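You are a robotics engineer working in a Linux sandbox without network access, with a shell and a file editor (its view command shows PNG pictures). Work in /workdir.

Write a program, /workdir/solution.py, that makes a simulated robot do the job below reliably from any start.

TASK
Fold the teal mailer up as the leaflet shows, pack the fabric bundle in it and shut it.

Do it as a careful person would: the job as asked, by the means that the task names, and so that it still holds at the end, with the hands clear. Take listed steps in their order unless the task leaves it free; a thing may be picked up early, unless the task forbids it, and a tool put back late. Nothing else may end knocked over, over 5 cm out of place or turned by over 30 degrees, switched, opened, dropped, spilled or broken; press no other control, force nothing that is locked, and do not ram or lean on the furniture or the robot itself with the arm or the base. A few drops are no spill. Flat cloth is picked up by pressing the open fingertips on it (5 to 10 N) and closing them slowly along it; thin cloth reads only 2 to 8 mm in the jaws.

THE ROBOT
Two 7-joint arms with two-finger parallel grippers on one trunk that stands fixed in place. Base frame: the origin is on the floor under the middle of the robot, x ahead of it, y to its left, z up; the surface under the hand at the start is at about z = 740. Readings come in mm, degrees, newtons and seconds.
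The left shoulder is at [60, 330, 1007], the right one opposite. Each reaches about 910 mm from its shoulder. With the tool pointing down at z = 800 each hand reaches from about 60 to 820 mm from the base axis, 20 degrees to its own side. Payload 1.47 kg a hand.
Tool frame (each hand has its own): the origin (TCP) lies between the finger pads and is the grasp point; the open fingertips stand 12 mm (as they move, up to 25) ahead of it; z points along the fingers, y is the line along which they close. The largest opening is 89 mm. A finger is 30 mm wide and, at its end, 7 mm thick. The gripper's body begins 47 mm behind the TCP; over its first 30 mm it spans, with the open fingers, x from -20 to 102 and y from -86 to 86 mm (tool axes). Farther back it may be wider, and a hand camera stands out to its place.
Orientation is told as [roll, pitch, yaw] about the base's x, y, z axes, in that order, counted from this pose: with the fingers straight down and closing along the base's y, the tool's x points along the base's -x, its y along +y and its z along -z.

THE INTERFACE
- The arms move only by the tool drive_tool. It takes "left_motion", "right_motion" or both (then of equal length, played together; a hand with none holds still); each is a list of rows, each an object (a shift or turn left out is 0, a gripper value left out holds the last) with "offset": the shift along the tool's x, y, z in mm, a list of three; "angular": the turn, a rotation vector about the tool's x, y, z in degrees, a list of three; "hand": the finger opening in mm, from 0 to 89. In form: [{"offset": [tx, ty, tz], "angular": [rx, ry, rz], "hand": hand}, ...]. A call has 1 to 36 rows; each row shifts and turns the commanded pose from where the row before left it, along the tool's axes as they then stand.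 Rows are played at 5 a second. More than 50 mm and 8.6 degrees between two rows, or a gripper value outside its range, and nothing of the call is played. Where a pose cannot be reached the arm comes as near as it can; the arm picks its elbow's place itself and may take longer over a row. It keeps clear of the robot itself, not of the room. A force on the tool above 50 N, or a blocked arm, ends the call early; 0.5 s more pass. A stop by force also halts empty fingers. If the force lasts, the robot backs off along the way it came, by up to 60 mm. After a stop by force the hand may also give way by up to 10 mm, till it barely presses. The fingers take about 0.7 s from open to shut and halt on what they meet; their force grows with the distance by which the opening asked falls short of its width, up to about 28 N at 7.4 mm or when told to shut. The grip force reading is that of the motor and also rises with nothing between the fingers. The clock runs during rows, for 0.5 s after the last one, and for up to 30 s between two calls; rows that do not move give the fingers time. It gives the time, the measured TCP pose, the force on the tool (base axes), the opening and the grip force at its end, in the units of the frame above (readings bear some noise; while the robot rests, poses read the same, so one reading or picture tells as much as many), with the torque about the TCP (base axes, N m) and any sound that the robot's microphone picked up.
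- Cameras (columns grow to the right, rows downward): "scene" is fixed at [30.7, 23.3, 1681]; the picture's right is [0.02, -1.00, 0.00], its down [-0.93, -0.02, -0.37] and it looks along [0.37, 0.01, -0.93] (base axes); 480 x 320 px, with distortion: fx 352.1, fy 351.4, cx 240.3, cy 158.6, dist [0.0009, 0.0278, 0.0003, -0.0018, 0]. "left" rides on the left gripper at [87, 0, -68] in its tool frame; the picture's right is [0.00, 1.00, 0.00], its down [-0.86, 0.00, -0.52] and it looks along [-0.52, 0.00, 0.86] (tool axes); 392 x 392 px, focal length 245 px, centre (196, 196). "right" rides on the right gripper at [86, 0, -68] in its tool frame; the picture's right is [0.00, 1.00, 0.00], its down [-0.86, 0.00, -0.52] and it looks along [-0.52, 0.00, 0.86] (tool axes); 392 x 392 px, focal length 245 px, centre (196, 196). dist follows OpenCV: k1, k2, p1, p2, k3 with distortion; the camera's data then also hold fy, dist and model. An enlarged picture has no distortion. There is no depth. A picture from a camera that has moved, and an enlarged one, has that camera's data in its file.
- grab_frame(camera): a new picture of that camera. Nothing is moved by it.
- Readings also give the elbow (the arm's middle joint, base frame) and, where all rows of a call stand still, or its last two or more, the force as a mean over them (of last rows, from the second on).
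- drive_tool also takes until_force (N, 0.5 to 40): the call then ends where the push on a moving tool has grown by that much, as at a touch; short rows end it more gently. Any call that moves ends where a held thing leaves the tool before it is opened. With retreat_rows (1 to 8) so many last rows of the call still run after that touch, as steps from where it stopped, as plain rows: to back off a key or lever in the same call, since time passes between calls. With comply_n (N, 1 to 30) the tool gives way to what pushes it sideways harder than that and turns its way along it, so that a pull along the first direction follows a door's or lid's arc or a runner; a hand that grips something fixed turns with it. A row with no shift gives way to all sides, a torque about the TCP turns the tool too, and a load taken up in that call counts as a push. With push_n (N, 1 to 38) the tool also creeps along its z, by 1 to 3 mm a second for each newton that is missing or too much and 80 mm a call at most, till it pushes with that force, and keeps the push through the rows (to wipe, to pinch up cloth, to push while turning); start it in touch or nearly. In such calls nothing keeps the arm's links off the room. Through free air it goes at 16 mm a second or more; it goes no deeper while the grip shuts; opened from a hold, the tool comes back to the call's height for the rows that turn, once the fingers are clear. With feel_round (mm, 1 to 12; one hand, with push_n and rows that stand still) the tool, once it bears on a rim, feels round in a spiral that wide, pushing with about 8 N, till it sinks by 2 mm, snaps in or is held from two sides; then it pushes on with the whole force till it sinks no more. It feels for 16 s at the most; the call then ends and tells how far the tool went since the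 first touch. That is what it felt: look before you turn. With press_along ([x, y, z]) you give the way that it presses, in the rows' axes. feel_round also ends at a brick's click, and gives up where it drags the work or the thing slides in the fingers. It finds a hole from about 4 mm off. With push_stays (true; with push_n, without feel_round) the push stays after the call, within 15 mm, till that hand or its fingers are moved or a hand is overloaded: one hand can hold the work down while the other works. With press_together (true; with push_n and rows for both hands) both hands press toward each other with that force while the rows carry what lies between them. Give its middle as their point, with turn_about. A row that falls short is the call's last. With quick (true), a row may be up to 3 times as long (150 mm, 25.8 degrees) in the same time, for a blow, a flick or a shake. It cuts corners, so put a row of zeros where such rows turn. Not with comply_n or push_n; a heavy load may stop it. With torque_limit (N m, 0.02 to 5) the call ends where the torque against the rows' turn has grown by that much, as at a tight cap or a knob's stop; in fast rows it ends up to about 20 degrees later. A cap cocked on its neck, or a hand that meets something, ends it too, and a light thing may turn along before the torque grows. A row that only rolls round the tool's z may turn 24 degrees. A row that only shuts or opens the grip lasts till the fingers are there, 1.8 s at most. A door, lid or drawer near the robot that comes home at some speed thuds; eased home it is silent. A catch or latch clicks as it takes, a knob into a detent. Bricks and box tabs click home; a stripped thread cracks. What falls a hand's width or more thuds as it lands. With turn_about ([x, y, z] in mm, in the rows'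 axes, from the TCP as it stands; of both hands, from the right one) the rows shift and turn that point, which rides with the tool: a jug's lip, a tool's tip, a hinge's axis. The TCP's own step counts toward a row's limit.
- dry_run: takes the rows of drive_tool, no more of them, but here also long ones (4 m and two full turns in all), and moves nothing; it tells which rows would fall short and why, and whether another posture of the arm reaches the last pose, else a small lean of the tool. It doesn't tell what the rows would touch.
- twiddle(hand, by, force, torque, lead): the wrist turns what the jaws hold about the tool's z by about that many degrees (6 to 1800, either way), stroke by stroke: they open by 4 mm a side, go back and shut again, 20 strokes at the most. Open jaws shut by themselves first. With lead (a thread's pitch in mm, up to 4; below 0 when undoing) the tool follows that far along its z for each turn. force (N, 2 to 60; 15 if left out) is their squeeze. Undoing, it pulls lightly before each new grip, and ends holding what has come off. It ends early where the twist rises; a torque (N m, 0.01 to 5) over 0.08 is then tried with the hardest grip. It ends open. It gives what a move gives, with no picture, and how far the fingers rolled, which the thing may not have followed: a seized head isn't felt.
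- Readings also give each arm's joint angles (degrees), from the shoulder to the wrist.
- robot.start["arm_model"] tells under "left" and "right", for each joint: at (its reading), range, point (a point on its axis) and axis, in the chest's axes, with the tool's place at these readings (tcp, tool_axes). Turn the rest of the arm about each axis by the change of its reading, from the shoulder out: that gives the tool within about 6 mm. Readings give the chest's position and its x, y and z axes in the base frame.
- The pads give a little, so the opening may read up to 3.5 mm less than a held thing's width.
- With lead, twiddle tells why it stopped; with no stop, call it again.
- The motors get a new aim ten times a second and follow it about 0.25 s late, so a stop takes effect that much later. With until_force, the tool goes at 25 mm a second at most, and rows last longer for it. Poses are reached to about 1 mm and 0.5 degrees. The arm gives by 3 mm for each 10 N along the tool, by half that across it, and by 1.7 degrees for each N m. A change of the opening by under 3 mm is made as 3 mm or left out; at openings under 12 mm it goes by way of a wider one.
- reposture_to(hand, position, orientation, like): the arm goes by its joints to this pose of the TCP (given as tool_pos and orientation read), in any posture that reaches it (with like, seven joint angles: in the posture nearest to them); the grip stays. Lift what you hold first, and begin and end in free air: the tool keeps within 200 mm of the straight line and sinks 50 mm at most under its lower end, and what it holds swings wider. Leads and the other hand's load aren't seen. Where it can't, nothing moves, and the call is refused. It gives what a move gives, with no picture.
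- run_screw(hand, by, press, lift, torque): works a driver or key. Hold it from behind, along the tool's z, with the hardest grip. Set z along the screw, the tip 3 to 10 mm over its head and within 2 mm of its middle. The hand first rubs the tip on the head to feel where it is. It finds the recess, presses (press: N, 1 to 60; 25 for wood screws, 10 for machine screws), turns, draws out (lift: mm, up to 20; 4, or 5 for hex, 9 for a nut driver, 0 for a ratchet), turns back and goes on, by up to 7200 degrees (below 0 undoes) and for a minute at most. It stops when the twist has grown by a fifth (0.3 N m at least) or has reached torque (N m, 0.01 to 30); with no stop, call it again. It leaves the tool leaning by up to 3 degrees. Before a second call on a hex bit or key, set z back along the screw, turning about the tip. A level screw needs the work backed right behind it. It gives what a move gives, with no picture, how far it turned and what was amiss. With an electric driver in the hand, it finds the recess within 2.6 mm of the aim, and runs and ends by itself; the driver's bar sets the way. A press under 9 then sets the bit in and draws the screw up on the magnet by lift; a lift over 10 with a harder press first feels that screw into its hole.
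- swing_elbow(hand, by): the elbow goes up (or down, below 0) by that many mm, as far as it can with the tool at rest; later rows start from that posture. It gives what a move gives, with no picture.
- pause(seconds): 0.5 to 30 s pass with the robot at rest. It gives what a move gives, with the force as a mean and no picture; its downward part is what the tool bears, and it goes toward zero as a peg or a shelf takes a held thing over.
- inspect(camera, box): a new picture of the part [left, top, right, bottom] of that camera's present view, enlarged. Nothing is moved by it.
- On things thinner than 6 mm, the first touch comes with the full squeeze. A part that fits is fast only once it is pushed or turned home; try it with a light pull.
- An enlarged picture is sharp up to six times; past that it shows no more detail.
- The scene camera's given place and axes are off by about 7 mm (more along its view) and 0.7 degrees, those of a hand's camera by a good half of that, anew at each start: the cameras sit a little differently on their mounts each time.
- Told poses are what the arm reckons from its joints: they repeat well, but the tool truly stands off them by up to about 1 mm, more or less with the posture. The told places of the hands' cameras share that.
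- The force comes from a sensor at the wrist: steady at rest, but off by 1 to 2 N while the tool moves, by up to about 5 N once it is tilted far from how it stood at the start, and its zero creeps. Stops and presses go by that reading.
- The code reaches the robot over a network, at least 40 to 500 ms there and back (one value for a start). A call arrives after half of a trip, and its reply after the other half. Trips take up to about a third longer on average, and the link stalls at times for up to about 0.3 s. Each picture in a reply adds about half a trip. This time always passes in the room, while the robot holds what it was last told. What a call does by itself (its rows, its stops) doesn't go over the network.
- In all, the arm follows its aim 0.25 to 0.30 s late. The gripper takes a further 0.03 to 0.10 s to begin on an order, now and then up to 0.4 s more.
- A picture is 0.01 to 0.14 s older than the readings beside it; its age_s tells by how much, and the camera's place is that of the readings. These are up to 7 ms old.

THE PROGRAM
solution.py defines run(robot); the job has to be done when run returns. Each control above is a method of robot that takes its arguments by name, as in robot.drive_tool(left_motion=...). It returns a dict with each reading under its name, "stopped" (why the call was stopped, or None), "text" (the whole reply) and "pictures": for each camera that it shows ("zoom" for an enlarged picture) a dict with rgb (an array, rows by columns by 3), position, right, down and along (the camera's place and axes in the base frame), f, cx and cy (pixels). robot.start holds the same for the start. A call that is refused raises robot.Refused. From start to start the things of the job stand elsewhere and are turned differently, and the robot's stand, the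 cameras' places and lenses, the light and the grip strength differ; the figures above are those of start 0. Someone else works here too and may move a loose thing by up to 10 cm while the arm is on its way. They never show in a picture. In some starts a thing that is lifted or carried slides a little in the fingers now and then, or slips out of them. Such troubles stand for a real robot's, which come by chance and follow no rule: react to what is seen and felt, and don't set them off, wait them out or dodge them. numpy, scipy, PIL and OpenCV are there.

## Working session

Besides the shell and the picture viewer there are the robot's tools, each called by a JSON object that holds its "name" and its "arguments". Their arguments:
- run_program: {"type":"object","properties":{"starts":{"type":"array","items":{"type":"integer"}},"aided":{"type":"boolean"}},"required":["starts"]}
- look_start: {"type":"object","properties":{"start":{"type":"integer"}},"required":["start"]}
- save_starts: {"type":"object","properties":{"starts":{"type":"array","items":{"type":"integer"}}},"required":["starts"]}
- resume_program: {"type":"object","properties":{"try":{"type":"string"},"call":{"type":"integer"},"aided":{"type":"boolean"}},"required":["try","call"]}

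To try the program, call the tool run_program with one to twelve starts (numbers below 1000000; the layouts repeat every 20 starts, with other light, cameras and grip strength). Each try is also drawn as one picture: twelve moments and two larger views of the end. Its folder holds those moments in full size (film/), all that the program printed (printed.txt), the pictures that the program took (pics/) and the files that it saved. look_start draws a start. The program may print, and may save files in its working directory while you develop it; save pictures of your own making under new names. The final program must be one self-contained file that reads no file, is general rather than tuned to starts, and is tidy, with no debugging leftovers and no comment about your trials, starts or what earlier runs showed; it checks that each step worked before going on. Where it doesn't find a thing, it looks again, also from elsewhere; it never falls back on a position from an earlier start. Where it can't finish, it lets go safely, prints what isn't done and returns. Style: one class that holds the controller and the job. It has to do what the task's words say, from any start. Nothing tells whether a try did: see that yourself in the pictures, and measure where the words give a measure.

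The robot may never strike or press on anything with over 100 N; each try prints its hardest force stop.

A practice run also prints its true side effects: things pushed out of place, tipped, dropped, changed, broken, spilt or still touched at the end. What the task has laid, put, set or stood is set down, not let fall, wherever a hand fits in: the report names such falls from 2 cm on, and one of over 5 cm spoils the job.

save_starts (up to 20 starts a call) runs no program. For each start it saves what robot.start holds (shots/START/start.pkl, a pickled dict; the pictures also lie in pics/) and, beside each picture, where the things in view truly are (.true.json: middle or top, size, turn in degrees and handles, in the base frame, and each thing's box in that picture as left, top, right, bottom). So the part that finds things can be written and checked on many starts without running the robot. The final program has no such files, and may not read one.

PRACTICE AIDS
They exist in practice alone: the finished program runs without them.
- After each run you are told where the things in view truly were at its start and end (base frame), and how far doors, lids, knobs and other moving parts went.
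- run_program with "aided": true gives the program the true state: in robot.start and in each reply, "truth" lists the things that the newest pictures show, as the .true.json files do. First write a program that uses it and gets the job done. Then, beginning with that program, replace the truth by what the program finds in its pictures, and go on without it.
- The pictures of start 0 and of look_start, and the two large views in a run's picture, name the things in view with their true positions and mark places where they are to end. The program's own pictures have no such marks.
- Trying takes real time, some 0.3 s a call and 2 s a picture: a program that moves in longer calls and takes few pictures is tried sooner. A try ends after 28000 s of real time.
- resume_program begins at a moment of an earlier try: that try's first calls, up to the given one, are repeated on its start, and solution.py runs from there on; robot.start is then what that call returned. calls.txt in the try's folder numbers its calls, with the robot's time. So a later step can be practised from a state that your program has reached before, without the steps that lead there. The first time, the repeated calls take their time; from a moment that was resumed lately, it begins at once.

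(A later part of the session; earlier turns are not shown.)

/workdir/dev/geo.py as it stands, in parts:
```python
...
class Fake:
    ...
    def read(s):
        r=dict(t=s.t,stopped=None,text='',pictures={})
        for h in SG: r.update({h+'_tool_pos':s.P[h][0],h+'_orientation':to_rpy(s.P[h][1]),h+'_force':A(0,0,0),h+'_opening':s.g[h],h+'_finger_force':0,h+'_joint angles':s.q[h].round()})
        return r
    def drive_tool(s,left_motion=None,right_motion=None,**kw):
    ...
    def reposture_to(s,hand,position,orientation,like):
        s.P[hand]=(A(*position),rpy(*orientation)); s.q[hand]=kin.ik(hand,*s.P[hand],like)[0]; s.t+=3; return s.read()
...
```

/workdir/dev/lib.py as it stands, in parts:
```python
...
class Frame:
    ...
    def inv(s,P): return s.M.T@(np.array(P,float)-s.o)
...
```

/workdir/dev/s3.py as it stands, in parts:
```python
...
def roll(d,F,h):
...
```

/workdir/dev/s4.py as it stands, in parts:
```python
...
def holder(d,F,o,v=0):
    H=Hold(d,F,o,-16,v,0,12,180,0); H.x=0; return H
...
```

```bash
cd /workdir && sed -n 1,40p dev/geo.py | cut -c1-220; cat dev/rect.py | head -30; ls runs/00[2-8]*/pics/*zoom.png | head -20
```

```text
"offline clearance / reach checker"
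import sys; sys.path.insert(0,'/workdir/dev')
from lib import *
import kin, warnings; warnings.simplefilter('ignore')
from scipy.spatial import cKDTree as KD
from functools import lru_cache
def shell(x,y,z,st=4):
    G=np.stack(np.meshgrid(*[np.linspace(a,b,max(2,int(abs(b-a)/st)+2)) for a,b in (x,y,z)],indexing='ij'),-1)
    m=np.ones(G.shape[:3],bool); m[1:-1,1:-1,1:-1]=False; return G[m]
@lru_cache(None)
def parts(g):
    t=tipz(g); f=[];k=[]
    for s in np.arange(0,92,3):
        w=15 if s<37 else 20
        for sg in (-1,1): (f if s<37 else k).append(shell((-w,w),(sg*(g/2 if s<60 else 10),sg*(g/2+min(41.5,6+.5*s))),(t-s,t-s),3))
    b=[shell((-20,20),(-40,40),(-47,-65))]
    for z in np.arange(65,172,5):
        w=np.interp(z,(65,130),(24,37.5)); q=shell((-w,w),(-55,55),(-z,-z),5); b.append(q[(abs(q[:,0])>w-1)|(abs(q[:,1])>54)|(z==65)])
    b.append(shell((-48,-20),(-17,17),(-75,-120)))
    b.append(np.array([(44*np.cos(a),44*np.sin(a),-z) for z in range(172,290,6) for a in np.linspace(0,6.28,40)]))
    c=[shell((72,102),(-15,15),(-53,-85))]+[shell((x-4,x+4),(-5,5),(z,z)) for x,z in zip(np.linspace(80,37,14),np.linspace(-80,-140,14))]
    return dict(finger=np.vstack(f),knuckle=np.vstack(k),body=np.vstack(b),camera=np.vstack(c))
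def cloud(p,R,g): return {n:p+q@R.T for n,q in parts(int(round(g))).items()}
def poly(P,st=2.5):
    P=np.array(P,np.float32); lo,hi=P.min(0),P.max(0)
    G=np.stack(np.meshgrid(np.linspace(lo[0],hi[0],int((hi[0]-lo[0])/st)+2),np.linspace(lo[1],hi[1],int((hi[1]-lo[1])/st)+2)),-1).reshape(-1,2)
    G=np.array([q for q in G if cv2.pointPolygonTest(P,(float(q[0]),float(q[1])),True)>-.1]); return np.c_[G,np.full(len(G),1.5)]
rect=lambda a,b,c,d:[(a,c),(b,c),(b,d),(a,d)]
PAN={'base':(None,None,None,rect(-54,54,-103,103)),'FW':('base',(-54,0),(0,1,0),rect(-101,-54,-101,101)),'BW':('base',(54,0),(0,-1,0),rect(54,101,-101,101)),
 'L':('BW',(101,0),(0,-1,0),rect(101,205.7,-93.5,93.5)),'TF':('L',(205.7,0),(0,-1,0),[(205.7,-88),(230,-88),(243,-82),(248,-70),(248,70),(243,82),(230,88),(205.7,88)])}
for n,s in (('L',1),('R',-1)):
    ear=lambda k:[(k*58,s*100),(k*100,s*100),(k*98,s*126),(k*83,s*152),(k*61,s*152)]
    PAN.update({n+'FE':('FW',(0,s*99.8),(s,0,0),ear(-1)),n+'BE':('BW',(0,s*99.8),(s,0,0),ear(1)),
     n+'LW':('L',(0,s*92),(s,0,0),[(106,s*92),(110,s*100),(116,s*110),(126,s*120),(150,s*132),(188,s*132),(201,s*118),(201,s*92)]),
     n+'OW':('base',(0,s*103.2),(s,0,0),rect(-56,56,s*103.2,s*150.2)),n+'WT':(n+'OW',(0,s*150.2),(s,0,0),rect(-54,54,s*150.2,s*157)),
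     n+'IW':(n+'WT',(0,s*157),(s,0,0),[(-53,s*157),(53,s*157),(49,s*204),(38,s*207),(-38,s*207),(-49,s*204)])})
PTS={n:poly(v[3]) for n,v in PAN.items()}
def panels(ang,F):
    T={}; out={}
    for n,(par,P,ax,_) in PAN.items():
import pickle,numpy as np,cv2,json
# fit mailer pose from all truth numbers
pics0,T=pickle.load(open('runs/003_start1/top0.pkl','rb'))
pics1,T=pickle.load(open('runs/003_start1/top1.pkl','rb'))
c=np.array([352.3,102,743]);a=np.radians(-1.5)
U=np.array([np.cos(a),np.sin(a),0]);V=np.array([-np.sin(a),np.cos(a),0])
S=3.5
us=np.arange(260,-120,-1/S);vs=np.arange(230,-230,-1/S)
P=c+us[:,None,None]*U+vs[None,:,None]*V
out=np.zeros(P.shape[:2]+(3,),np.uint8)
for p in [pics0[0]]+pics1[1:]+pics0[1:]:
    d=P-p['position'];z=d@p['along']
    x=(p['cx']+p['f']*(d@p['right'])/z-.5).astype(np.float32);y=(p['cy']+p['f']*(d@p['down'])/z-.5).astype(np.float32)
    im=cv2.remap(p['rgb'],x,y,cv2.INTER_CUBIC)
    h,w=p['rgb'].shape[:2]
    m=(x>1)&(x<w-2)&(y>1)&(y<h-2)&(im.astype(int).sum(2)>110)
    out[m]=im[m]
out=np.clip(out*1.4,0,255).astype(np.uint8)
for u in range(-100,261,20):
    y=int((260-u)*S);cv2.line(out,(0,y),(12,y),(255,0,0),1);cv2.putText(out,str(u),(14,y+4),0,.4,(255,0,0),1)
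    for v in range(-220,221,20): cv2.circle(out,(int((230-v)*S),y),1,(255,255,0),-1)
for v in range(-220,221,20):
    x=int((230-v)*S);cv2.putText(out,str(v),(x-12,12),0,.4,(255,0,0),1)
cv2.imwrite('a.png',out[:,:,::-1])
ims=[cv2.imread(f'runs/003_start1/pics/0{i}_zoom.png') for i in (17,19,21,24)]
cv2.imwrite('b.png',np.clip(np.vstack([np.hstack(ims[:2]),np.hstack(ims[2:])])*1.6,0,255))
# average truth geometry
from collections import defaultdict
G=defaultdict(list)
for i in range(20):
runs/002_start1/pics/001_zoom.png
runs/002_start1/pics/002_zoom.png
runs/002_start1/pics/003_zoom.png
runs/002_start1/pics/004_zoom.png
runs/002_start1/pics/005_zoom.png
runs/002_start1/pics/006_zoom.png
runs/002_start1/pics/007_zoom.png
runs/003_start1/pics/003_zoom.png
runs/003_start1/pics/004_zoom.png
runs/003_start1/pics/005_zoom.png
runs/003_start1/pics/006_zoom.png
runs/003_start1/pics/010_zoom.png
runs/003_start1/pics/011_zoom.png
runs/003_start1/pics/012_zoom.png
runs/003_start1/pics/013_zoom.png
runs/003_start1/pics/017_zoom.png
runs/003_start1/pics/019_zoom.png
runs/003_start1/pics/021_zoom.png
runs/003_start1/pics/024_zoom.png
runs/004_start1/pics/005_zoom.png
```

```bash
mkdir -p /workdir/job && cd /workdir && cat > job/a_shapes.py <<'E'
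"""Folds the teal mailer up, packs the fabric bundle in it and shuts it.

Lengths are in mm, angles in degrees, forces in N; poses are 4 x 4 matrices. The mailer's frame has its origin on
the table under the middle of the floor panel, with u toward the lid, v to the left and z up. Every fold is written
for a working left hand and a helping right hand; the other side of the mailer uses the mirror image.
"""
import re
from collections import namedtuple

import cv2
import numpy as np
from scipy.optimize import least_squares
from scipy.spatial.transform import Rotation

TABLE = 740.0
HALF_CARD = 1.5
WIDE = 89
BUNDLE_LENGTH, BUNDLE_WIDTH, BUNDLE_HEIGHT = 104, 52, 29
SIGN = {'left': 1, 'right': -1}
U, V, Z = np.eye(3)
MIRROR = np.diag([1.0, -1.0, 1.0, 1.0])
POINTING_DOWN = np.diag([-1.0, 1.0, -1.0, 1.0])

Step = namedtuple('Step', 'pose grip rows', defaults=(None, None, 1))
Flap = namedtuple('Flap', 'hinge out inward length')
Panel = namedtuple('Panel', 'parent hinge out outline')
Edges = namedtuple('Edges', 'panel point along out cut')
View = namedtuple('View', 'camera eye focal centre rgb')
REST = Step()


def cos(degrees):
    return np.cos(np.radians(degrees))


def sin(degrees):
    return np.sin(np.radians(degrees))


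def wrapped(degrees, least=-180):
    return (degrees - least) % 360 + least


def unit(vectors):
    return vectors / np.linalg.norm(vectors, axis=-1, keepdims=True)


def dot(a, b):
    return (a * b).sum(-1)


def shift(u=0.0, v=0.0, z=0.0):
    pose = np.eye(4)
    pose[:3, 3] = u, v, z
    return pose


def turn(axis, degrees, about=(0, 0, 0)):
    pose = np.eye(4)
    pose[:3, :3] = cv2.Rodrigues(np.radians(degrees) * np.asarray(axis, float))[0]
    pose[:3, 3] = about - pose[:3, :3] @ about
    return pose


def carried(pose, points):
    return np.asarray(points, float) @ pose[:3, :3].T + pose[:3, 3]


def frame_at(x, y, yaw=0.0):
    return shift(x, y, TABLE) @ turn(Z, yaw)


def tool(yaw, lean=0.0, toward=0.0):
    """The tool pointing down, turned by yaw, its top leaning toward a compass direction of the frame."""
    return turn((-sin(toward), cos(toward), 0), lean) @ turn(Z, yaw) @ POINTING_DOWN


def tip_reach(grip):
    """How far the fingertips stand ahead of the TCP; the fingers swing on parallel links."""
    return np.sqrt(55.0 ** 2 - (grip / 2 - 9) ** 2) - 29.9


def tip_at(point, attitude, grip, x=0.0, y=0.0, rows=1):
    """The step that brings the place (x, y) of the fingertips' plane to a point."""
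    return Step(shift(*point) @ attitude @ shift(-x, -y, -tip_reach(grip)), grip, rows)


def moved(step, u=0.0, v=0.0, z=0.0, rows=1):
    return Step(shift(u, v, z) @ step.pose, step.grip, rows)


def mirrored(step):
    return step._replace(pose=MIRROR @ step.pose @ MIRROR)


def finger_points(grip, fingers=(-1, 1), height=45):
    """Points on the pads and the slanted backs of the fingers, in the tool's frame."""
    x, side, back, up = np.meshgrid((-15, -7, 0, 7, 15), fingers, (0, 1), np.arange(0, height, 1.5))
    return np.stack([x, side * (grip / 2 + back * (6 + 0.42 * up)), tip_reach(grip) - up], -1).reshape(-1, 3)


def flap_axes(flap, angle):
    """The way along a flap that is folded by angle, and the normal of its outer face."""
    return cos(angle) * flap.out + sin(angle) * flap.inward, sin(angle) * flap.out - cos(angle) * flap.inward


def flap_point(flap, angle, radius, off=HALF_CARD):
    along, outer = flap_axes(flap, angle)
    return flap.hinge + radius * along + off * outer


def laid_on(flap, angle, radius, attitude, grip, x=0.0, y=0.0, fingers=(-1, 1), height=45):
    """The step that lays the fingers against a flap's outer face, with the tips at radius from its hinge."""
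    along, outer = flap_axes(flap, angle)
    points = carried(attitude, finger_points(grip, fingers, height) - (x, y, tip_reach(grip)))
    deepest = (points[points @ along + radius <= flap.length] @ outer).min()
    return tip_at(flap_point(flap, angle, radius, HALF_CARD - deepest), attitude, grip, x, y)


def blank_panels():
    """The mailer's panels as they lie flat, parents before their children."""
    def across(half):
        return half + [(u, -v) for u, v in reversed(half)]

    def along(half):
        return half + [(-u, v) for u, v in reversed(half)]

    notch = [(-101 + 11 * cos(a), 11 * sin(a)) for a in (15, 50, 90)]
    panels = {
        'floor': Panel(None, (0, 0), U, across([(-54, 103.2), (54, 103.2)])),
        'front wall': Panel('floor', (-54, 0), -U, across(notch + [(-101, 99.8), (-54, 99.8)])),
        'back wall': Panel('floor', (54, 0), U, across([(54, 99.8), (101, 99.8)])),
        'lid': Panel('back wall', (101, 0), U, across([(101, 92), (205.7, 92)])),
        'tuck': Panel('lid', (205.7, 0), U, across([(205.7, 88), (230, 88), (243, 82), (248, 70)])),
    }
    ear = [(58, 99.8), (100, 99.8), (98, 126), (83, 152), (61, 152)]
    wing = [(106, 92), (116, 110), (126, 120), (150, 132), (188, 132), (201, 118), (201, 92)]
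    inner_wall = along([(53, 157), (49, 204), (38, 204), (36, 207), (21, 207), (19, 204)])
    for side, sign in SIGN.items():
        for name, parent, hinge, outline in (
                ('front ear', 'front wall', 99.8, [(-u, v) for u, v in ear]),
                ('back ear', 'back wall', 99.8, ear),
                ('wing', 'lid', 92, wing),
                ('outer wall', 'floor', 103.2, along([(56, 103.2), (56, 150.2)])),
                ('wall top', f'{side} outer wall', 150.2, along([(54, 150.2), (54, 157)])),
                ('inner wall', f'{side} wall top', 157, inner_wall)):
            panels[f'{side} {name}'] = Panel(parent, (0, sign * hinge), sign * V, [(u, sign * v) for u, v in outline])
    return panels


PANELS = blank_panels()
MAP_SIZE = 520


def panel_map():
    """Which panel lies at each square millimetre of the flat blank; -1 stands for none."""
    labels = np.full((MAP_SIZE, MAP_SIZE), -1, np.int32)
    for index, panel in enumerate(PANELS.values()):
        cv2.fillPoly(labels, [np.round(np.array(panel.outline) + MAP_SIZE // 2).astype(np.int32)], index)
    return labels


PANEL_MAP = panel_map()


def panel_at(points):
    cells = np.clip(np.round(points[..., :2]) + MAP_SIZE // 2, 0, MAP_SIZE - 1).astype(int)
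    return PANEL_MAP[cells[..., 1], cells[..., 0]]


def blank_edges(spacing=4.0):
    """Points along the cut edges and the creases of all panels."""
    rows = []
    for index, panel in enumerate(PANELS.values()):
        corners = np.array([(u, v, HALF_CARD) for u, v in panel.outline])
        sense = np.sign(cv2.contourArea(corners[:, :2].astype(np.float32), oriented=True))
        for start, end in zip(corners, np.roll(corners, -1, 0)):
            count = int(np.linalg.norm(end - start) / spacing)
            along = unit(end - start)
            out = sense * np.cross(along, Z)
            for point in np.linspace(start, end, 2 * count + 1)[1::2]:
                rows.append((index, point, along, out, panel_at(point + 1.2 * out) < 0))
    return Edges(*map(np.array, zip(*rows)))


EDGES = blank_edges()


def panel_poses(frame, angles):
    """Where each panel of the flat blank goes when the creases are folded by these angles."""
    poses = {}
    for name, panel in PANELS.items():
        axis = (panel.out[1], -panel.out[0], 0)
        poses[name] = poses.get(panel.parent, frame) @ turn(axis, angles[name], (*panel.hinge, HALF_CARD))
    return np.array(list(poses.values()))


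def first_hit(poses, eye, points):
    """How far toward each point, as a share of the way, the ray from the eye first meets a panel."""
    nearest = np.full(len(points), np.inf)
    for index, back in enumerate(np.linalg.inv(poses)):
        start = carried(back, eye)
        rays = carried(back, points) - start
        share = (HALF_CARD - start[2]) / (rays[:, 2] + 1e-9)
        meets = (share > 0) & (panel_at(start + share[:, None] * rays) == index)
        nearest[meets] = np.minimum(nearest, share)[meets]
    return nearest


def visible_edges(poses, eye):
    """The edges at which the teal face ends as seen from the eye: panel, point on the blank, way along, way out."""
    turns, places = poses[EDGES.panel, :3, :3], poses[EDGES.panel, :3, 3]
    point, along, out = (np.einsum('nij,nj->ni', turns, part) for part in (EDGES.point, EDGES.along, EDGES.out))
    point, normal = point + places, turns[:, :, 2]
    distance = np.linalg.norm(eye - point, axis=1)
    to_eye = unit(eye - point)
    aside = unit(np.cross(along, to_eye))
    aside *= np.where(dot(aside, out) < 0, -1, 1)[:, None]
    near_face = normal * np.sign(dot(normal, to_eye))[:, None]
    point += HALF_CARD * np.where(EDGES.cut[:, None], near_face, aside)
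    hidden = np.minimum(first_hit(poses, eye, point), first_hit(poses, eye, point - 3 * aside)) < 1 - 9 / distance
    outline = np.isinf(first_hit(poses, eye, point + 3 * aside)) & np.isinf(first_hit(poses, eye, point + 6 * aside))
    shows_flutes = EDGES.cut & (dot(out, to_eye) > 0.5)
    broad = (np.abs(dot(normal, to_eye)) > 0.12) | ~EDGES.cut
    keep = ~hidden & broad & (outline | shows_flutes)
    flat = np.einsum('nji,nj->ni', turns, point - places)
    return EDGES.panel[keep], flat[keep], point[keep], along[keep], aside[keep]


def colours_at(view, eye, points):
    """The colours that a picture shows at these points; NaN outside it."""
    seen = carried(np.linalg.inv(eye), points)
    pixels = (seen[..., :2] / np.maximum(seen[..., 2:], 1.0) * view.focal + view.centre - 0.5).astype(np.float32)
    grid = pixels.reshape(-1, pixels.shape[-2], 2)
    colours = cv2.remap(view.rgb, grid, None, cv2.INTER_LINEAR, borderValue=(np.nan,) * 3)
    return colours.reshape(*points.shape)


def tealness(rgb):
    return (rgb[..., 1] - rgb[..., 0]) / (rgb[..., 1] + rgb[..., 0] + 12)


def pinkness(rgb):
    return (rgb[..., 0] + rgb[..., 2] - 2 * rgb[..., 1]) / (rgb[..., 0] + rgb[..., 2] + 2 * rgb[..., 1] + 24)


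E
cat > job/b_motion.py <<'E'
class MailerJob:
    """The two-arm controller, its eyes and the steps of the job. A step that goes wrong raises RuntimeError."""

    def __init__(self, robot):
        self.robot = robot
        self.reading = dict(robot.start)
        self.aim = {hand: self.measured(hand) for hand in SIGN}
        self.mounts = {camera: np.zeros(6) for camera in ('left', 'right', 'scene')}
        self.place = None
        self.angles = dict.fromkeys(PANELS, 0.0)
        self.views = []
        self.table_edge = None
        self.clicks = 0
        self.holder = None
        self.hand, self.helper, self.flip, self.frame = 'left', 'right', np.eye(4), frame_at(0, 0)

    # Moving the hands

    def work_with(self, hand, frame=None):
        """Chooses the working hand and the frame, by default the mailer's, that the next steps are given in."""
        self.hand, self.helper = hand, 'right' if hand == 'left' else 'left'
        self.flip = np.eye(4) if hand == 'left' else MIRROR
        self.frame = (frame_at(*self.place) if frame is None else frame) @ self.flip

    def measured(self, hand):
        pose = shift(*self.reading[f'{hand}_tool_pos'])
        pose[:3, :3] = Rotation.from_euler('xyz', self.reading[f'{hand}_orientation'], degrees=True).as_matrix()
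        return pose @ POINTING_DOWN

    def in_base(self, pose):
        return self.frame @ pose @ self.flip

    def in_frame(self, pose):
        return np.linalg.inv(self.frame) @ pose @ self.flip

    def aimed(self, hand):
        return Step(self.in_frame(self.aim[hand]))

    def opening(self, hand):
        return self.reading[f'{hand}_opening']

    def force(self, hand):
        return np.array(self.reading[f'{hand}_force']) @ self.frame[:3, :3]

    def fingertip(self, hand, x=0.0, y=0.0):
        return carried(self.in_frame(self.measured(hand)), (x, y, tip_reach(self.opening(hand))))

    def note(self, reply):
        self.reading.update(reply)
        self.clicks += sum(line.count('click') for line in reply['text'].splitlines() if line.startswith('heard'))
        return reply

    def settle(self):
        """Takes the poses that the hands have as the commanded ones."""
        self.aim = {hand: self.measured(hand) for hand in SIGN}

    @staticmethod
    def between(start, goal, rows):
        """The poses, one for each row, that lead from start to goal."""
        way = goal[:3, 3] - start[:3, 3]
        spin = Rotation.from_matrix(start[:3, :3].T @ goal[:3, :3]).as_rotvec(degrees=True)
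        rows = max(rows, int(np.ceil(max(np.linalg.norm(way) / 45, np.linalg.norm(spin) / 8.3))))
        return [shift(*way * row / rows) @ start @ turn(spin, row / rows) for row in range(1, rows + 1)]

    def plan(self, hand, way):
        rows = [(self.aim[hand], None)]
        for step in way:
            goal = rows[-1][0] if step.pose is None else self.in_base(step.pose)
            rows += [(pose, step.grip) for pose in self.between(rows[-1][0], goal, step.rows)]
        return rows[1:]

    def motion(self, hand, plan):
        rows = []
        for pose, grip in plan:
            change = np.linalg.inv(self.aim[hand]) @ pose
            self.aim[hand] = pose
            rows.append({'offset': change[:3, 3].tolist(),
                         'angular': Rotation.from_matrix(change[:3, :3]).as_rotvec(degrees=True).tolist()})
            if grip is not None:
                rows[-1]['hand'] = float(grip)
        return rows

    def move(self, way=(), other=(), until_force=None, carrying=False):
        """Plays the working hand's way and the helper's together; tells whether until_force ended it."""
        plans = {hand: self.plan(hand, steps) for hand, steps in ((self.hand, way), (self.helper, other)) if steps}
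        options = {'until_force': until_force} if until_force else {}
        resumed = 0
        while plans and all(plans.values()):
            length = max(map(len, plans.values()))
            plans = {hand: plan + plan[-1:] * (length - len(plan)) for hand, plan in plans.items()}
            motions = {f'{hand}_motion': self.motion(hand, plan[:36]) for hand, plan in plans.items()}
            reply = self.note(self.robot.drive_tool(**motions, **options))
            if 'out of reach' in reply['text']:
                self.settle()
                raise RuntimeError('a pose is out of reach')
            if not reply['stopped']:
                plans = {hand: plan[36:] for hand, plan in plans.items()}
                continue
            wanted = {hand: plans.get(hand, [(self.aim[hand], None)] * length) for hand in SIGN}
            self.settle()
            if 'held thing' in reply['stopped'] and not carrying and resumed < 4:
                # Card that slides out from between the fingers is part of folding, so both hands carry on.
                resumed += 1
                found = re.search(r'row (\d+)', reply['stopped'])
                row = min(int(found.group(1)) - 1, length - 1) if found else 0
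                plans = {hand: [(pose, plan[row][1]) for pose in self.between(self.aim[hand], plan[row][0], 3)]
                         + plan[row + 1:] for hand, plan in wanted.items()}
            elif until_force and 'held thing' not in reply['stopped']:
                return True
            else:
                raise RuntimeError(reply['stopped'])
        return False

    def nudge(self, hand, by):
        steps = [moved(self.aimed(hand), *by, rows=2), REST]
        self.move(*((steps, ()) if hand == self.hand else ((), steps)))

    def push(self, hand, way, force, stiffness):
        """Steps along way until the hand pushes with that force."""
        for _ in range(6):
            missing = force + self.force(hand) @ way
            if abs(missing) < max(1.0, 0.15 * force):
                return
            self.nudge(hand, way * np.clip(missing / stiffness, -4, 4))
        if -self.force(hand) @ way < force / 2:
            raise RuntimeError('the fingers meet nothing to push on')

    def hold_down(self, holder, force):
        """The helper pins the mailer to the table; holder is its step with the fingertips at the table's height."""
        self.holder = holder
        pressed = Step(moved(holder, z=3).pose @ shift(z=force / 2.6), holder.grip, 3)
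        self.move(other=[moved(holder, z=4, rows=4), pressed, REST])
        self.even_out(force)

    def even_out(self, force):
        """Makes the helper press straight down, so that the mailer has no pull to the side."""
        for _ in range(4):
            felt = self.force(self.helper)
            sideways = felt * (1, 1, 0)
            if abs(felt[2] - force) < 0.12 * force and np.linalg.norm(sideways) < 0.12 * force:
                return
            deeper = self.aimed(self.helper).pose[:3, 2] * np.clip((force - felt[2]) / 2.4, -5, 5)
            self.nudge(self.helper, deeper + sideways / 2.2)
        if self.force(self.helper)[2] < force / 2:
            raise RuntimeError('the mailer is not held down')

    def holder_off(self, height):
        grip = min(WIDE, self.holder.grip + 8)
        return [moved(self.holder, z=3, rows=3)._replace(grip=grip), Step(moved(self.holder, z=height).pose, None, 2)]

    def own_yaw(self, hand, pose):
        """A hand's yaw counted as for the left hand; at 325 the wrist meets its stop."""
        return wrapped(SIGN[hand] * np.degrees(np.arctan2(-pose[0, 1], pose[1, 1])), -35)

    def reposture(self, hand, position, own_yaw):
        """Turns a hand by the arm's joints, which also brings the elbow back to its usual place."""
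        self.note(self.robot.reposture_to(hand=hand, position=[float(part) for part in position],
                                          orientation=[0, 0, float(wrapped(SIGN[hand] * own_yaw))],
                                          like=[18, -10, 0, 130, 0, 60, float(own_yaw) - 162]))
        self.settle()

    def fly(self, step=None, other=None, height=250):
        """Takes free hands over everything on the table and down to these steps."""
        goals = {hand: goal for hand, goal in ((self.hand, step), (self.helper, other)) if goal}
        yaws = {hand: self.own_yaw(hand, self.in_base(goal.pose)) for hand, goal in goals.items()}
        turning = {hand: shift(330, SIGN[hand] * 210, TABLE + 290) for hand in goals
                   if abs(yaws[hand] - self.own_yaw(hand, self.aim[hand])) > 100}
        ways = {hand: [self.lifted(self.aimed(hand), height)] for hand in goals}
        if turning:
            for hand, spot in turning.items():
                ways[hand].append(Step(self.in_frame(spot @ tool(SIGN[hand] * self.own_yaw(hand, self.aim[hand])))))
            self.move(ways.get(self.hand, ()), ways.get(self.helper, ()))
            for hand, spot in turning.items():
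                self.reposture(hand, spot[:3, 3], yaws[hand])
            ways = {hand: [] for hand in goals}
        for hand, goal in goals.items():
            ways[hand] += [self.lifted(goal, height), goal]
        self.move(ways.get(self.hand, ()), ways.get(self.helper, ()))
        self.settle()

    @staticmethod
    def lifted(step, height):
        return moved(step, z=max(0.0, height - step.pose[2, 3]))

    def let_go(self):
        """Opens the jaws a little and draws both hands back along their fingers, the working hand first."""
        self.settle()
        for hand in (self.hand, self.helper):
            pose = self.aimed(hand).pose
            steps = [Step(None, min(WIDE, self.opening(hand) + 14), 2), Step(pose @ shift(z=-80), None, 6)]
            try:
                if pose[2, 3] < 230:
                    self.move(*((steps, ()) if hand == self.hand else ((), steps)))
            except RuntimeError as trouble:
                print(f'The {hand} hand did not come free: {trouble}')

E
cat > job/c_eyes.py <<'E'
    # Seeing

    def look(self, camera):
        picture = self.note(self.robot.grab_frame(camera=camera))['pictures'][camera]
        eye = shift(*picture['position'])
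        eye[:3, :3] = np.array([picture[axis] for axis in ('right', 'down', 'along')]).T
        return View(camera, eye, picture['f'], np.array([picture['cx'], picture['cy']]),
                    cv2.GaussianBlur(picture['rgb'].astype(np.float32), (0, 0), 0.5))

    def eye(self, view, mounts=None):
        """A camera's pose, corrected for how it truly sits on its mount."""
        mount = (mounts or self.mounts)[view.camera]
        return view.eye @ shift(*mount[:3]) @ turn(mount[3:], 1.0)

    def look_round(self, yaw=None, height=260):
        """Lifts both hands to either side of the mailer and takes a picture with each."""
        self.work_with('left', frame_at(np.clip(self.place[0], 300, 450), np.clip(self.place[1], -60, 60)))
        steps = []
        for hand in SIGN:
            own = yaw if yaw is not None else (0, 0, 180, 270, 270)[round(self.own_yaw(hand, self.aim[hand]) / 90)]
            steps.append(Step(shift(20 - 80 * cos(own), 125, height) @ tool(own), WIDE))
        self.fly(steps[0], mirrored(steps[1]))
        self.move([REST], [REST])
        self.views = [self.look(hand) for hand in SIGN]

    def search(self, views, xs, ys, yaws):
        """The place among these at which most of the mailer falls on teal."""
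        cells = np.stack(np.meshgrid(np.arange(-96, 250, 22), np.arange(-198, 200, 22), HALF_CARD), -1).reshape(-1, 3)
        cells = cells[panel_at(cells) >= 0]
        poses = panel_poses(np.eye(4), self.angles)[panel_at(cells)]
        points = np.einsum('nij,nj->ni', poses[:, :3, :3], cells) + poses[:, :3, 3]
        spots = np.array([(x, y, 0) for x in xs for y in ys])
        best = []
        for yaw in yaws:
            placed = spots[:, None] + carried(frame_at(0, 0, yaw), points)
            score = sum((tealness(colours_at(view, self.eye(view), placed)) > 0.15).mean(1) for view in views)
            best.append((score.max() / len(views), *spots[score.argmax(), :2], yaw))
        return max(best)[0], np.array(max(best)[1:], float)

    def find_edges(self, view, poses, reach):
        """Looks for the mailer's edges within reach of where they should be.

        Gives each edge point's panel and place on the blank, the plane through the camera on which it was seen,
        and how far off that is; the last is infinite where nothing was seen.
        """
        eye = self.eye(view)
        panel, flat, point, along, aside = visible_edges(poses, eye[:3, 3])
        offsets = np.arange(-reach - 2, reach + 2.1, 0.5)
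        colours = colours_at(view, eye, point[:, None] + offsets[:, None] * aside[:, None])
        teal = tealness(colours)
        on_finger = ((colours.max(-1) < 0.4 * np.median(view.rgb.max(-1))) & (teal < 0.1)).mean(1) > 0.55
        in_view = ~np.isnan(teal).any(1) & ~on_finger
        green = np.nan_to_num(colours[..., 1] - colours[..., 0])
        step = green[:, :-4] - green[:, 4:]
        clear = (teal[:, :-8] > 0.12) & (teal[:, 8:] < 0.7 * teal[:, :-8])
        merit = np.where(clear, step[:, 2:-2], 0) * (1 - 0.6 * (offsets[4:-4] / reach) ** 2)
        rows, peak = np.arange(len(point)), merit.argmax(1)
        window = peak[:, None] + np.arange(5)
        weights = np.maximum(step[rows[:, None], window] - 0.5 * step[rows, peak + 2][:, None], 1e-6)
        off = (weights * offsets[2:-2][window]).sum(1) / weights.sum(1)
        planes = unit(np.cross(along, point + off[:, None] * aside - eye[:3, 3]))
        planes *= np.sign(dot(planes, aside))[:, None]
        off[merit[rows, peak] < 4] = np.inf
        return panel[in_view], flat[in_view], (planes @ eye[:3, :3])[in_view], off[in_view]

    def agreement(self, views, angles, within=2.0):
        """How many edge points of the mailer, folded like this, the pictures bear out, and how many they deny."""
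        poses = panel_poses(frame_at(*self.place), angles)
        near = np.concatenate([np.abs(self.find_edges(view, poses, within + 1)[3]) < within for view in views])
        return near.sum(), (~near).sum()

    def fit(self, views, reach, creases=(), cameras=()):
        """Refines the mailer's place, the angles of these creases and the mounts of these cameras."""
        poses = panel_poses(frame_at(*self.place), self.angles)
        found = [self.find_edges(view, poses, reach) for view in views]
        found = [[part[np.isfinite(edges[3])] for part in edges[:3]] for edges in found]
        start = np.concatenate([self.place, [self.angles[name] for name in creases],
                                *[self.mounts[camera] for camera in cameras]])
        usual = np.concatenate([start[:3 + len(creases)], np.zeros(6 * len(cameras))])
        spread = np.array([30, 30, 10] + [4] * len(creases) + [3, 3, 3, 0.4, 0.4, 0.4] * len(cameras))
        scale = max(0.6, reach / 5)

        def unpack(values):
            mounts = values[3 + len(creases):].reshape(-1, 6)
            return (values[:3], {**self.angles, **dict(zip(creases, values[3:]))},
                    {**self.mounts, **dict(zip(cameras, mounts))})

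        def misfit(values):
            place, angles, mounts = unpack(values)
            placed = panel_poses(frame_at(*place), angles)
            parts = [(values - usual) / spread]
            for view, (panel, flat, planes) in zip(views, found):
                seen = (np.linalg.inv(self.eye(view, mounts)) @ placed)[panel]
                parts.append(dot(planes, np.einsum('nij,nj->ni', seen[:, :3, :3], flat) + seen[:, :3, 3]) / scale)
            return np.concatenate(parts)

        self.place, self.angles, self.mounts = unpack(least_squares(misfit, start, loss='cauchy', max_nfev=12).x)

E
cat > dev/vt.py <<'E'
"offline vision helpers"
import sys,pickle,json,glob,os,time,types
import numpy as np,cv2
np.set_printoptions(precision=2,suppress=True,linewidth=200)
exec(''.join(open(f).read() for f in sorted(glob.glob('/workdir/job/[a-y]_*.py'))))
def view_of(camera,p):
    eye=shift(*p['position']); eye[:3,:3]=np.array([p[a] for a in ('right','down','along')]).T
    return View(camera,eye,p['f'],np.array([p['cx'],p['cy']]),cv2.GaussianBlur(p['rgb'].astype(np.float32),(0,0),0.5))
def job_of(start): return MailerJob(types.SimpleNamespace(start=start))
def overlay(J,view,k=2,reach=4):
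    im=cv2.resize((255*(view.rgb[...,::-1]/255.)**.75).astype(np.uint8),None,fx=k,fy=k,interpolation=cv2.INTER_CUBIC)
    poses=panel_poses(frame_at(*J.place),J.angles); pan,flat,pl,off=J.find_edges(view,poses,reach)
    P=np.einsum('nij,nj->ni',poses[pan,:3,:3],flat)+poses[pan,:3,3]; q=carried(np.linalg.inv(J.eye(view)),P); q=(q[:,:2]/q[:,2:]*view.focal+view.centre)*k-.5
    for p,o in zip(q,off): cv2.circle(im,(int(p[0]*8),int(p[1]*8)),8,(0,255,0) if abs(o)<1 else (0,255,255) if abs(o)<2 else (0,0,255),-1,cv2.LINE_AA,3)
    return im
def grid(ims,cols,name='/workdir/a.png'):
    H=max(i.shape[0] for i in ims);W=max(i.shape[1] for i in ims)
    ims=[cv2.copyMakeBorder(i,0,H-i.shape[0],0,W-i.shape[1],0) for i in ims]
    while len(ims)%cols: ims.append(ims[0]*0)
    cv2.imwrite(name,np.vstack([np.hstack(ims[i:i+cols]) for i in range(0,len(ims),cols)]))
E
cat > dev/v1.py <<'E'
exec(open('/workdir/dev/vt.py').read())
ims=[]
for k in range(20):
    s=pickle.load(open(f'shots/{k}/start.pkl','rb')); J=job_of(s); t0=time.time()
    views=[view_of(c,p) for c,p in s['pictures'].items()]
    sc,J.place=J.search(views,range(200,651,18),range(-300,451,18),range(-180,180,10)); t1=time.time()
    m=[t for t in json.load(open(f'shots/{k}/pics/000_scene.true.json'))['things'] if t['name']=='teal mailer'][0]; T=np.array([*m['centre'][:2],m['yaw']+90]); p0=J.place-T
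    sv=[v for v in views if v.camera=='scene']
    for r in (20,12,6,4): J.fit(sv,r)
    print(k,round(sc,2),p0,J.place-T,J.agreement(sv,J.angles),round(t1-t0,1),round(time.time()-t1,1))
    if k<4: ims.append(overlay(J,sv[0]))
grid(ims,2)
E
python3 dev/v1.py
```

```text
0 0.5 [-9. -4.  2.] [-19.35  -7.54  -0.92] (np.int64(142), np.int64(202)) 3.2 0.3
1 0.74 [10. -6.  1.] [-4.01  4.82 -0.07] (np.int64(303), np.int64(56)) 2.9 0.3
2 0.72 [-3.  9. -1.] [2.92 6.74 1.42] (np.int64(159), np.int64(185)) 2.7 0.3
3 0.64 [-7. -3.  4.] [-2.35 -9.79  0.04] (np.int64(273), np.int64(72)) 2.7 0.4
4 0.72 [ 18. -11.   1.] [10.91  5.63 -1.2 ] (np.int64(305), np.int64(28)) 2.4 0.3
5 0.5 [11. -7.  0.] [14.2   0.17  0.3 ] (np.int64(281), np.int64(64)) 3.4 0.4
6 0.79 [ 10.  15. -10.] [-2.89 12.85 -0.14] (np.int64(176), np.int64(169)) 3.6 0.5
7 0.45 [-12. -19.   3.] [-20.14 -13.86   1.16] (np.int64(166), np.int64(178)) 3.1 0.4
8 0.67 [-5.  0. -4.] [ 0.09 -5.19  0.5 ] (np.int64(181), np.int64(212)) 2.9 0.5
9 0.71 [ 10. -26.   2.] [  0.59 -19.74  -0.34] (np.int64(226), np.int64(101)) 3.4 0.5
10 0.64 [14.  1.  1.] [ -2.93 -18.22   0.19] (np.int64(190), np.int64(154)) 3.5 0.5
11 0.55 [  8. -22.   4.] [  7.84 -13.84   0.23] (np.int64(195), np.int64(149)) 3.6 0.4
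12 0.71 [ 9. -8.  2.] [ 1.34 -0.1  -0.32] (np.int64(207), np.int64(138)) 2.4 0.5
13 0.73 [ 14. -18.   2.] [ 1.21 -1.61 -0.71] (np.int64(252), np.int64(90)) 3.2 0.5
14 0.78 [-11. -15.   3.] [-8.25 -8.92 -0.62] (np.int64(263), np.int64(78)) 3.5 0.4
15 0.84 [ 0. -2.  2.] [-1.76 -8.65  0.17] (np.int64(144), np.int64(175)) 3.9 0.4
16 0.8 [-2.  7.  1.] [-1.71 -4.    1.08] (np.int64(144), np.int64(200)) 3.5 0.6
17 0.76 [ 0. -6.  3.] [ -5.08 -10.19   0.62] (np.int64(163), np.int64(181)) 2.8 0.7
18 0.6 [-12.  -4.  -3.] [-7.89 -0.36 -0.95] (np.int64(173), np.int64(172)) 3.0 0.4
19 0.6 [ 1.  1. -4.] [-15.78  -1.    -0.05] (np.int64(169), np.int64(175)) 2.8 0.4
```

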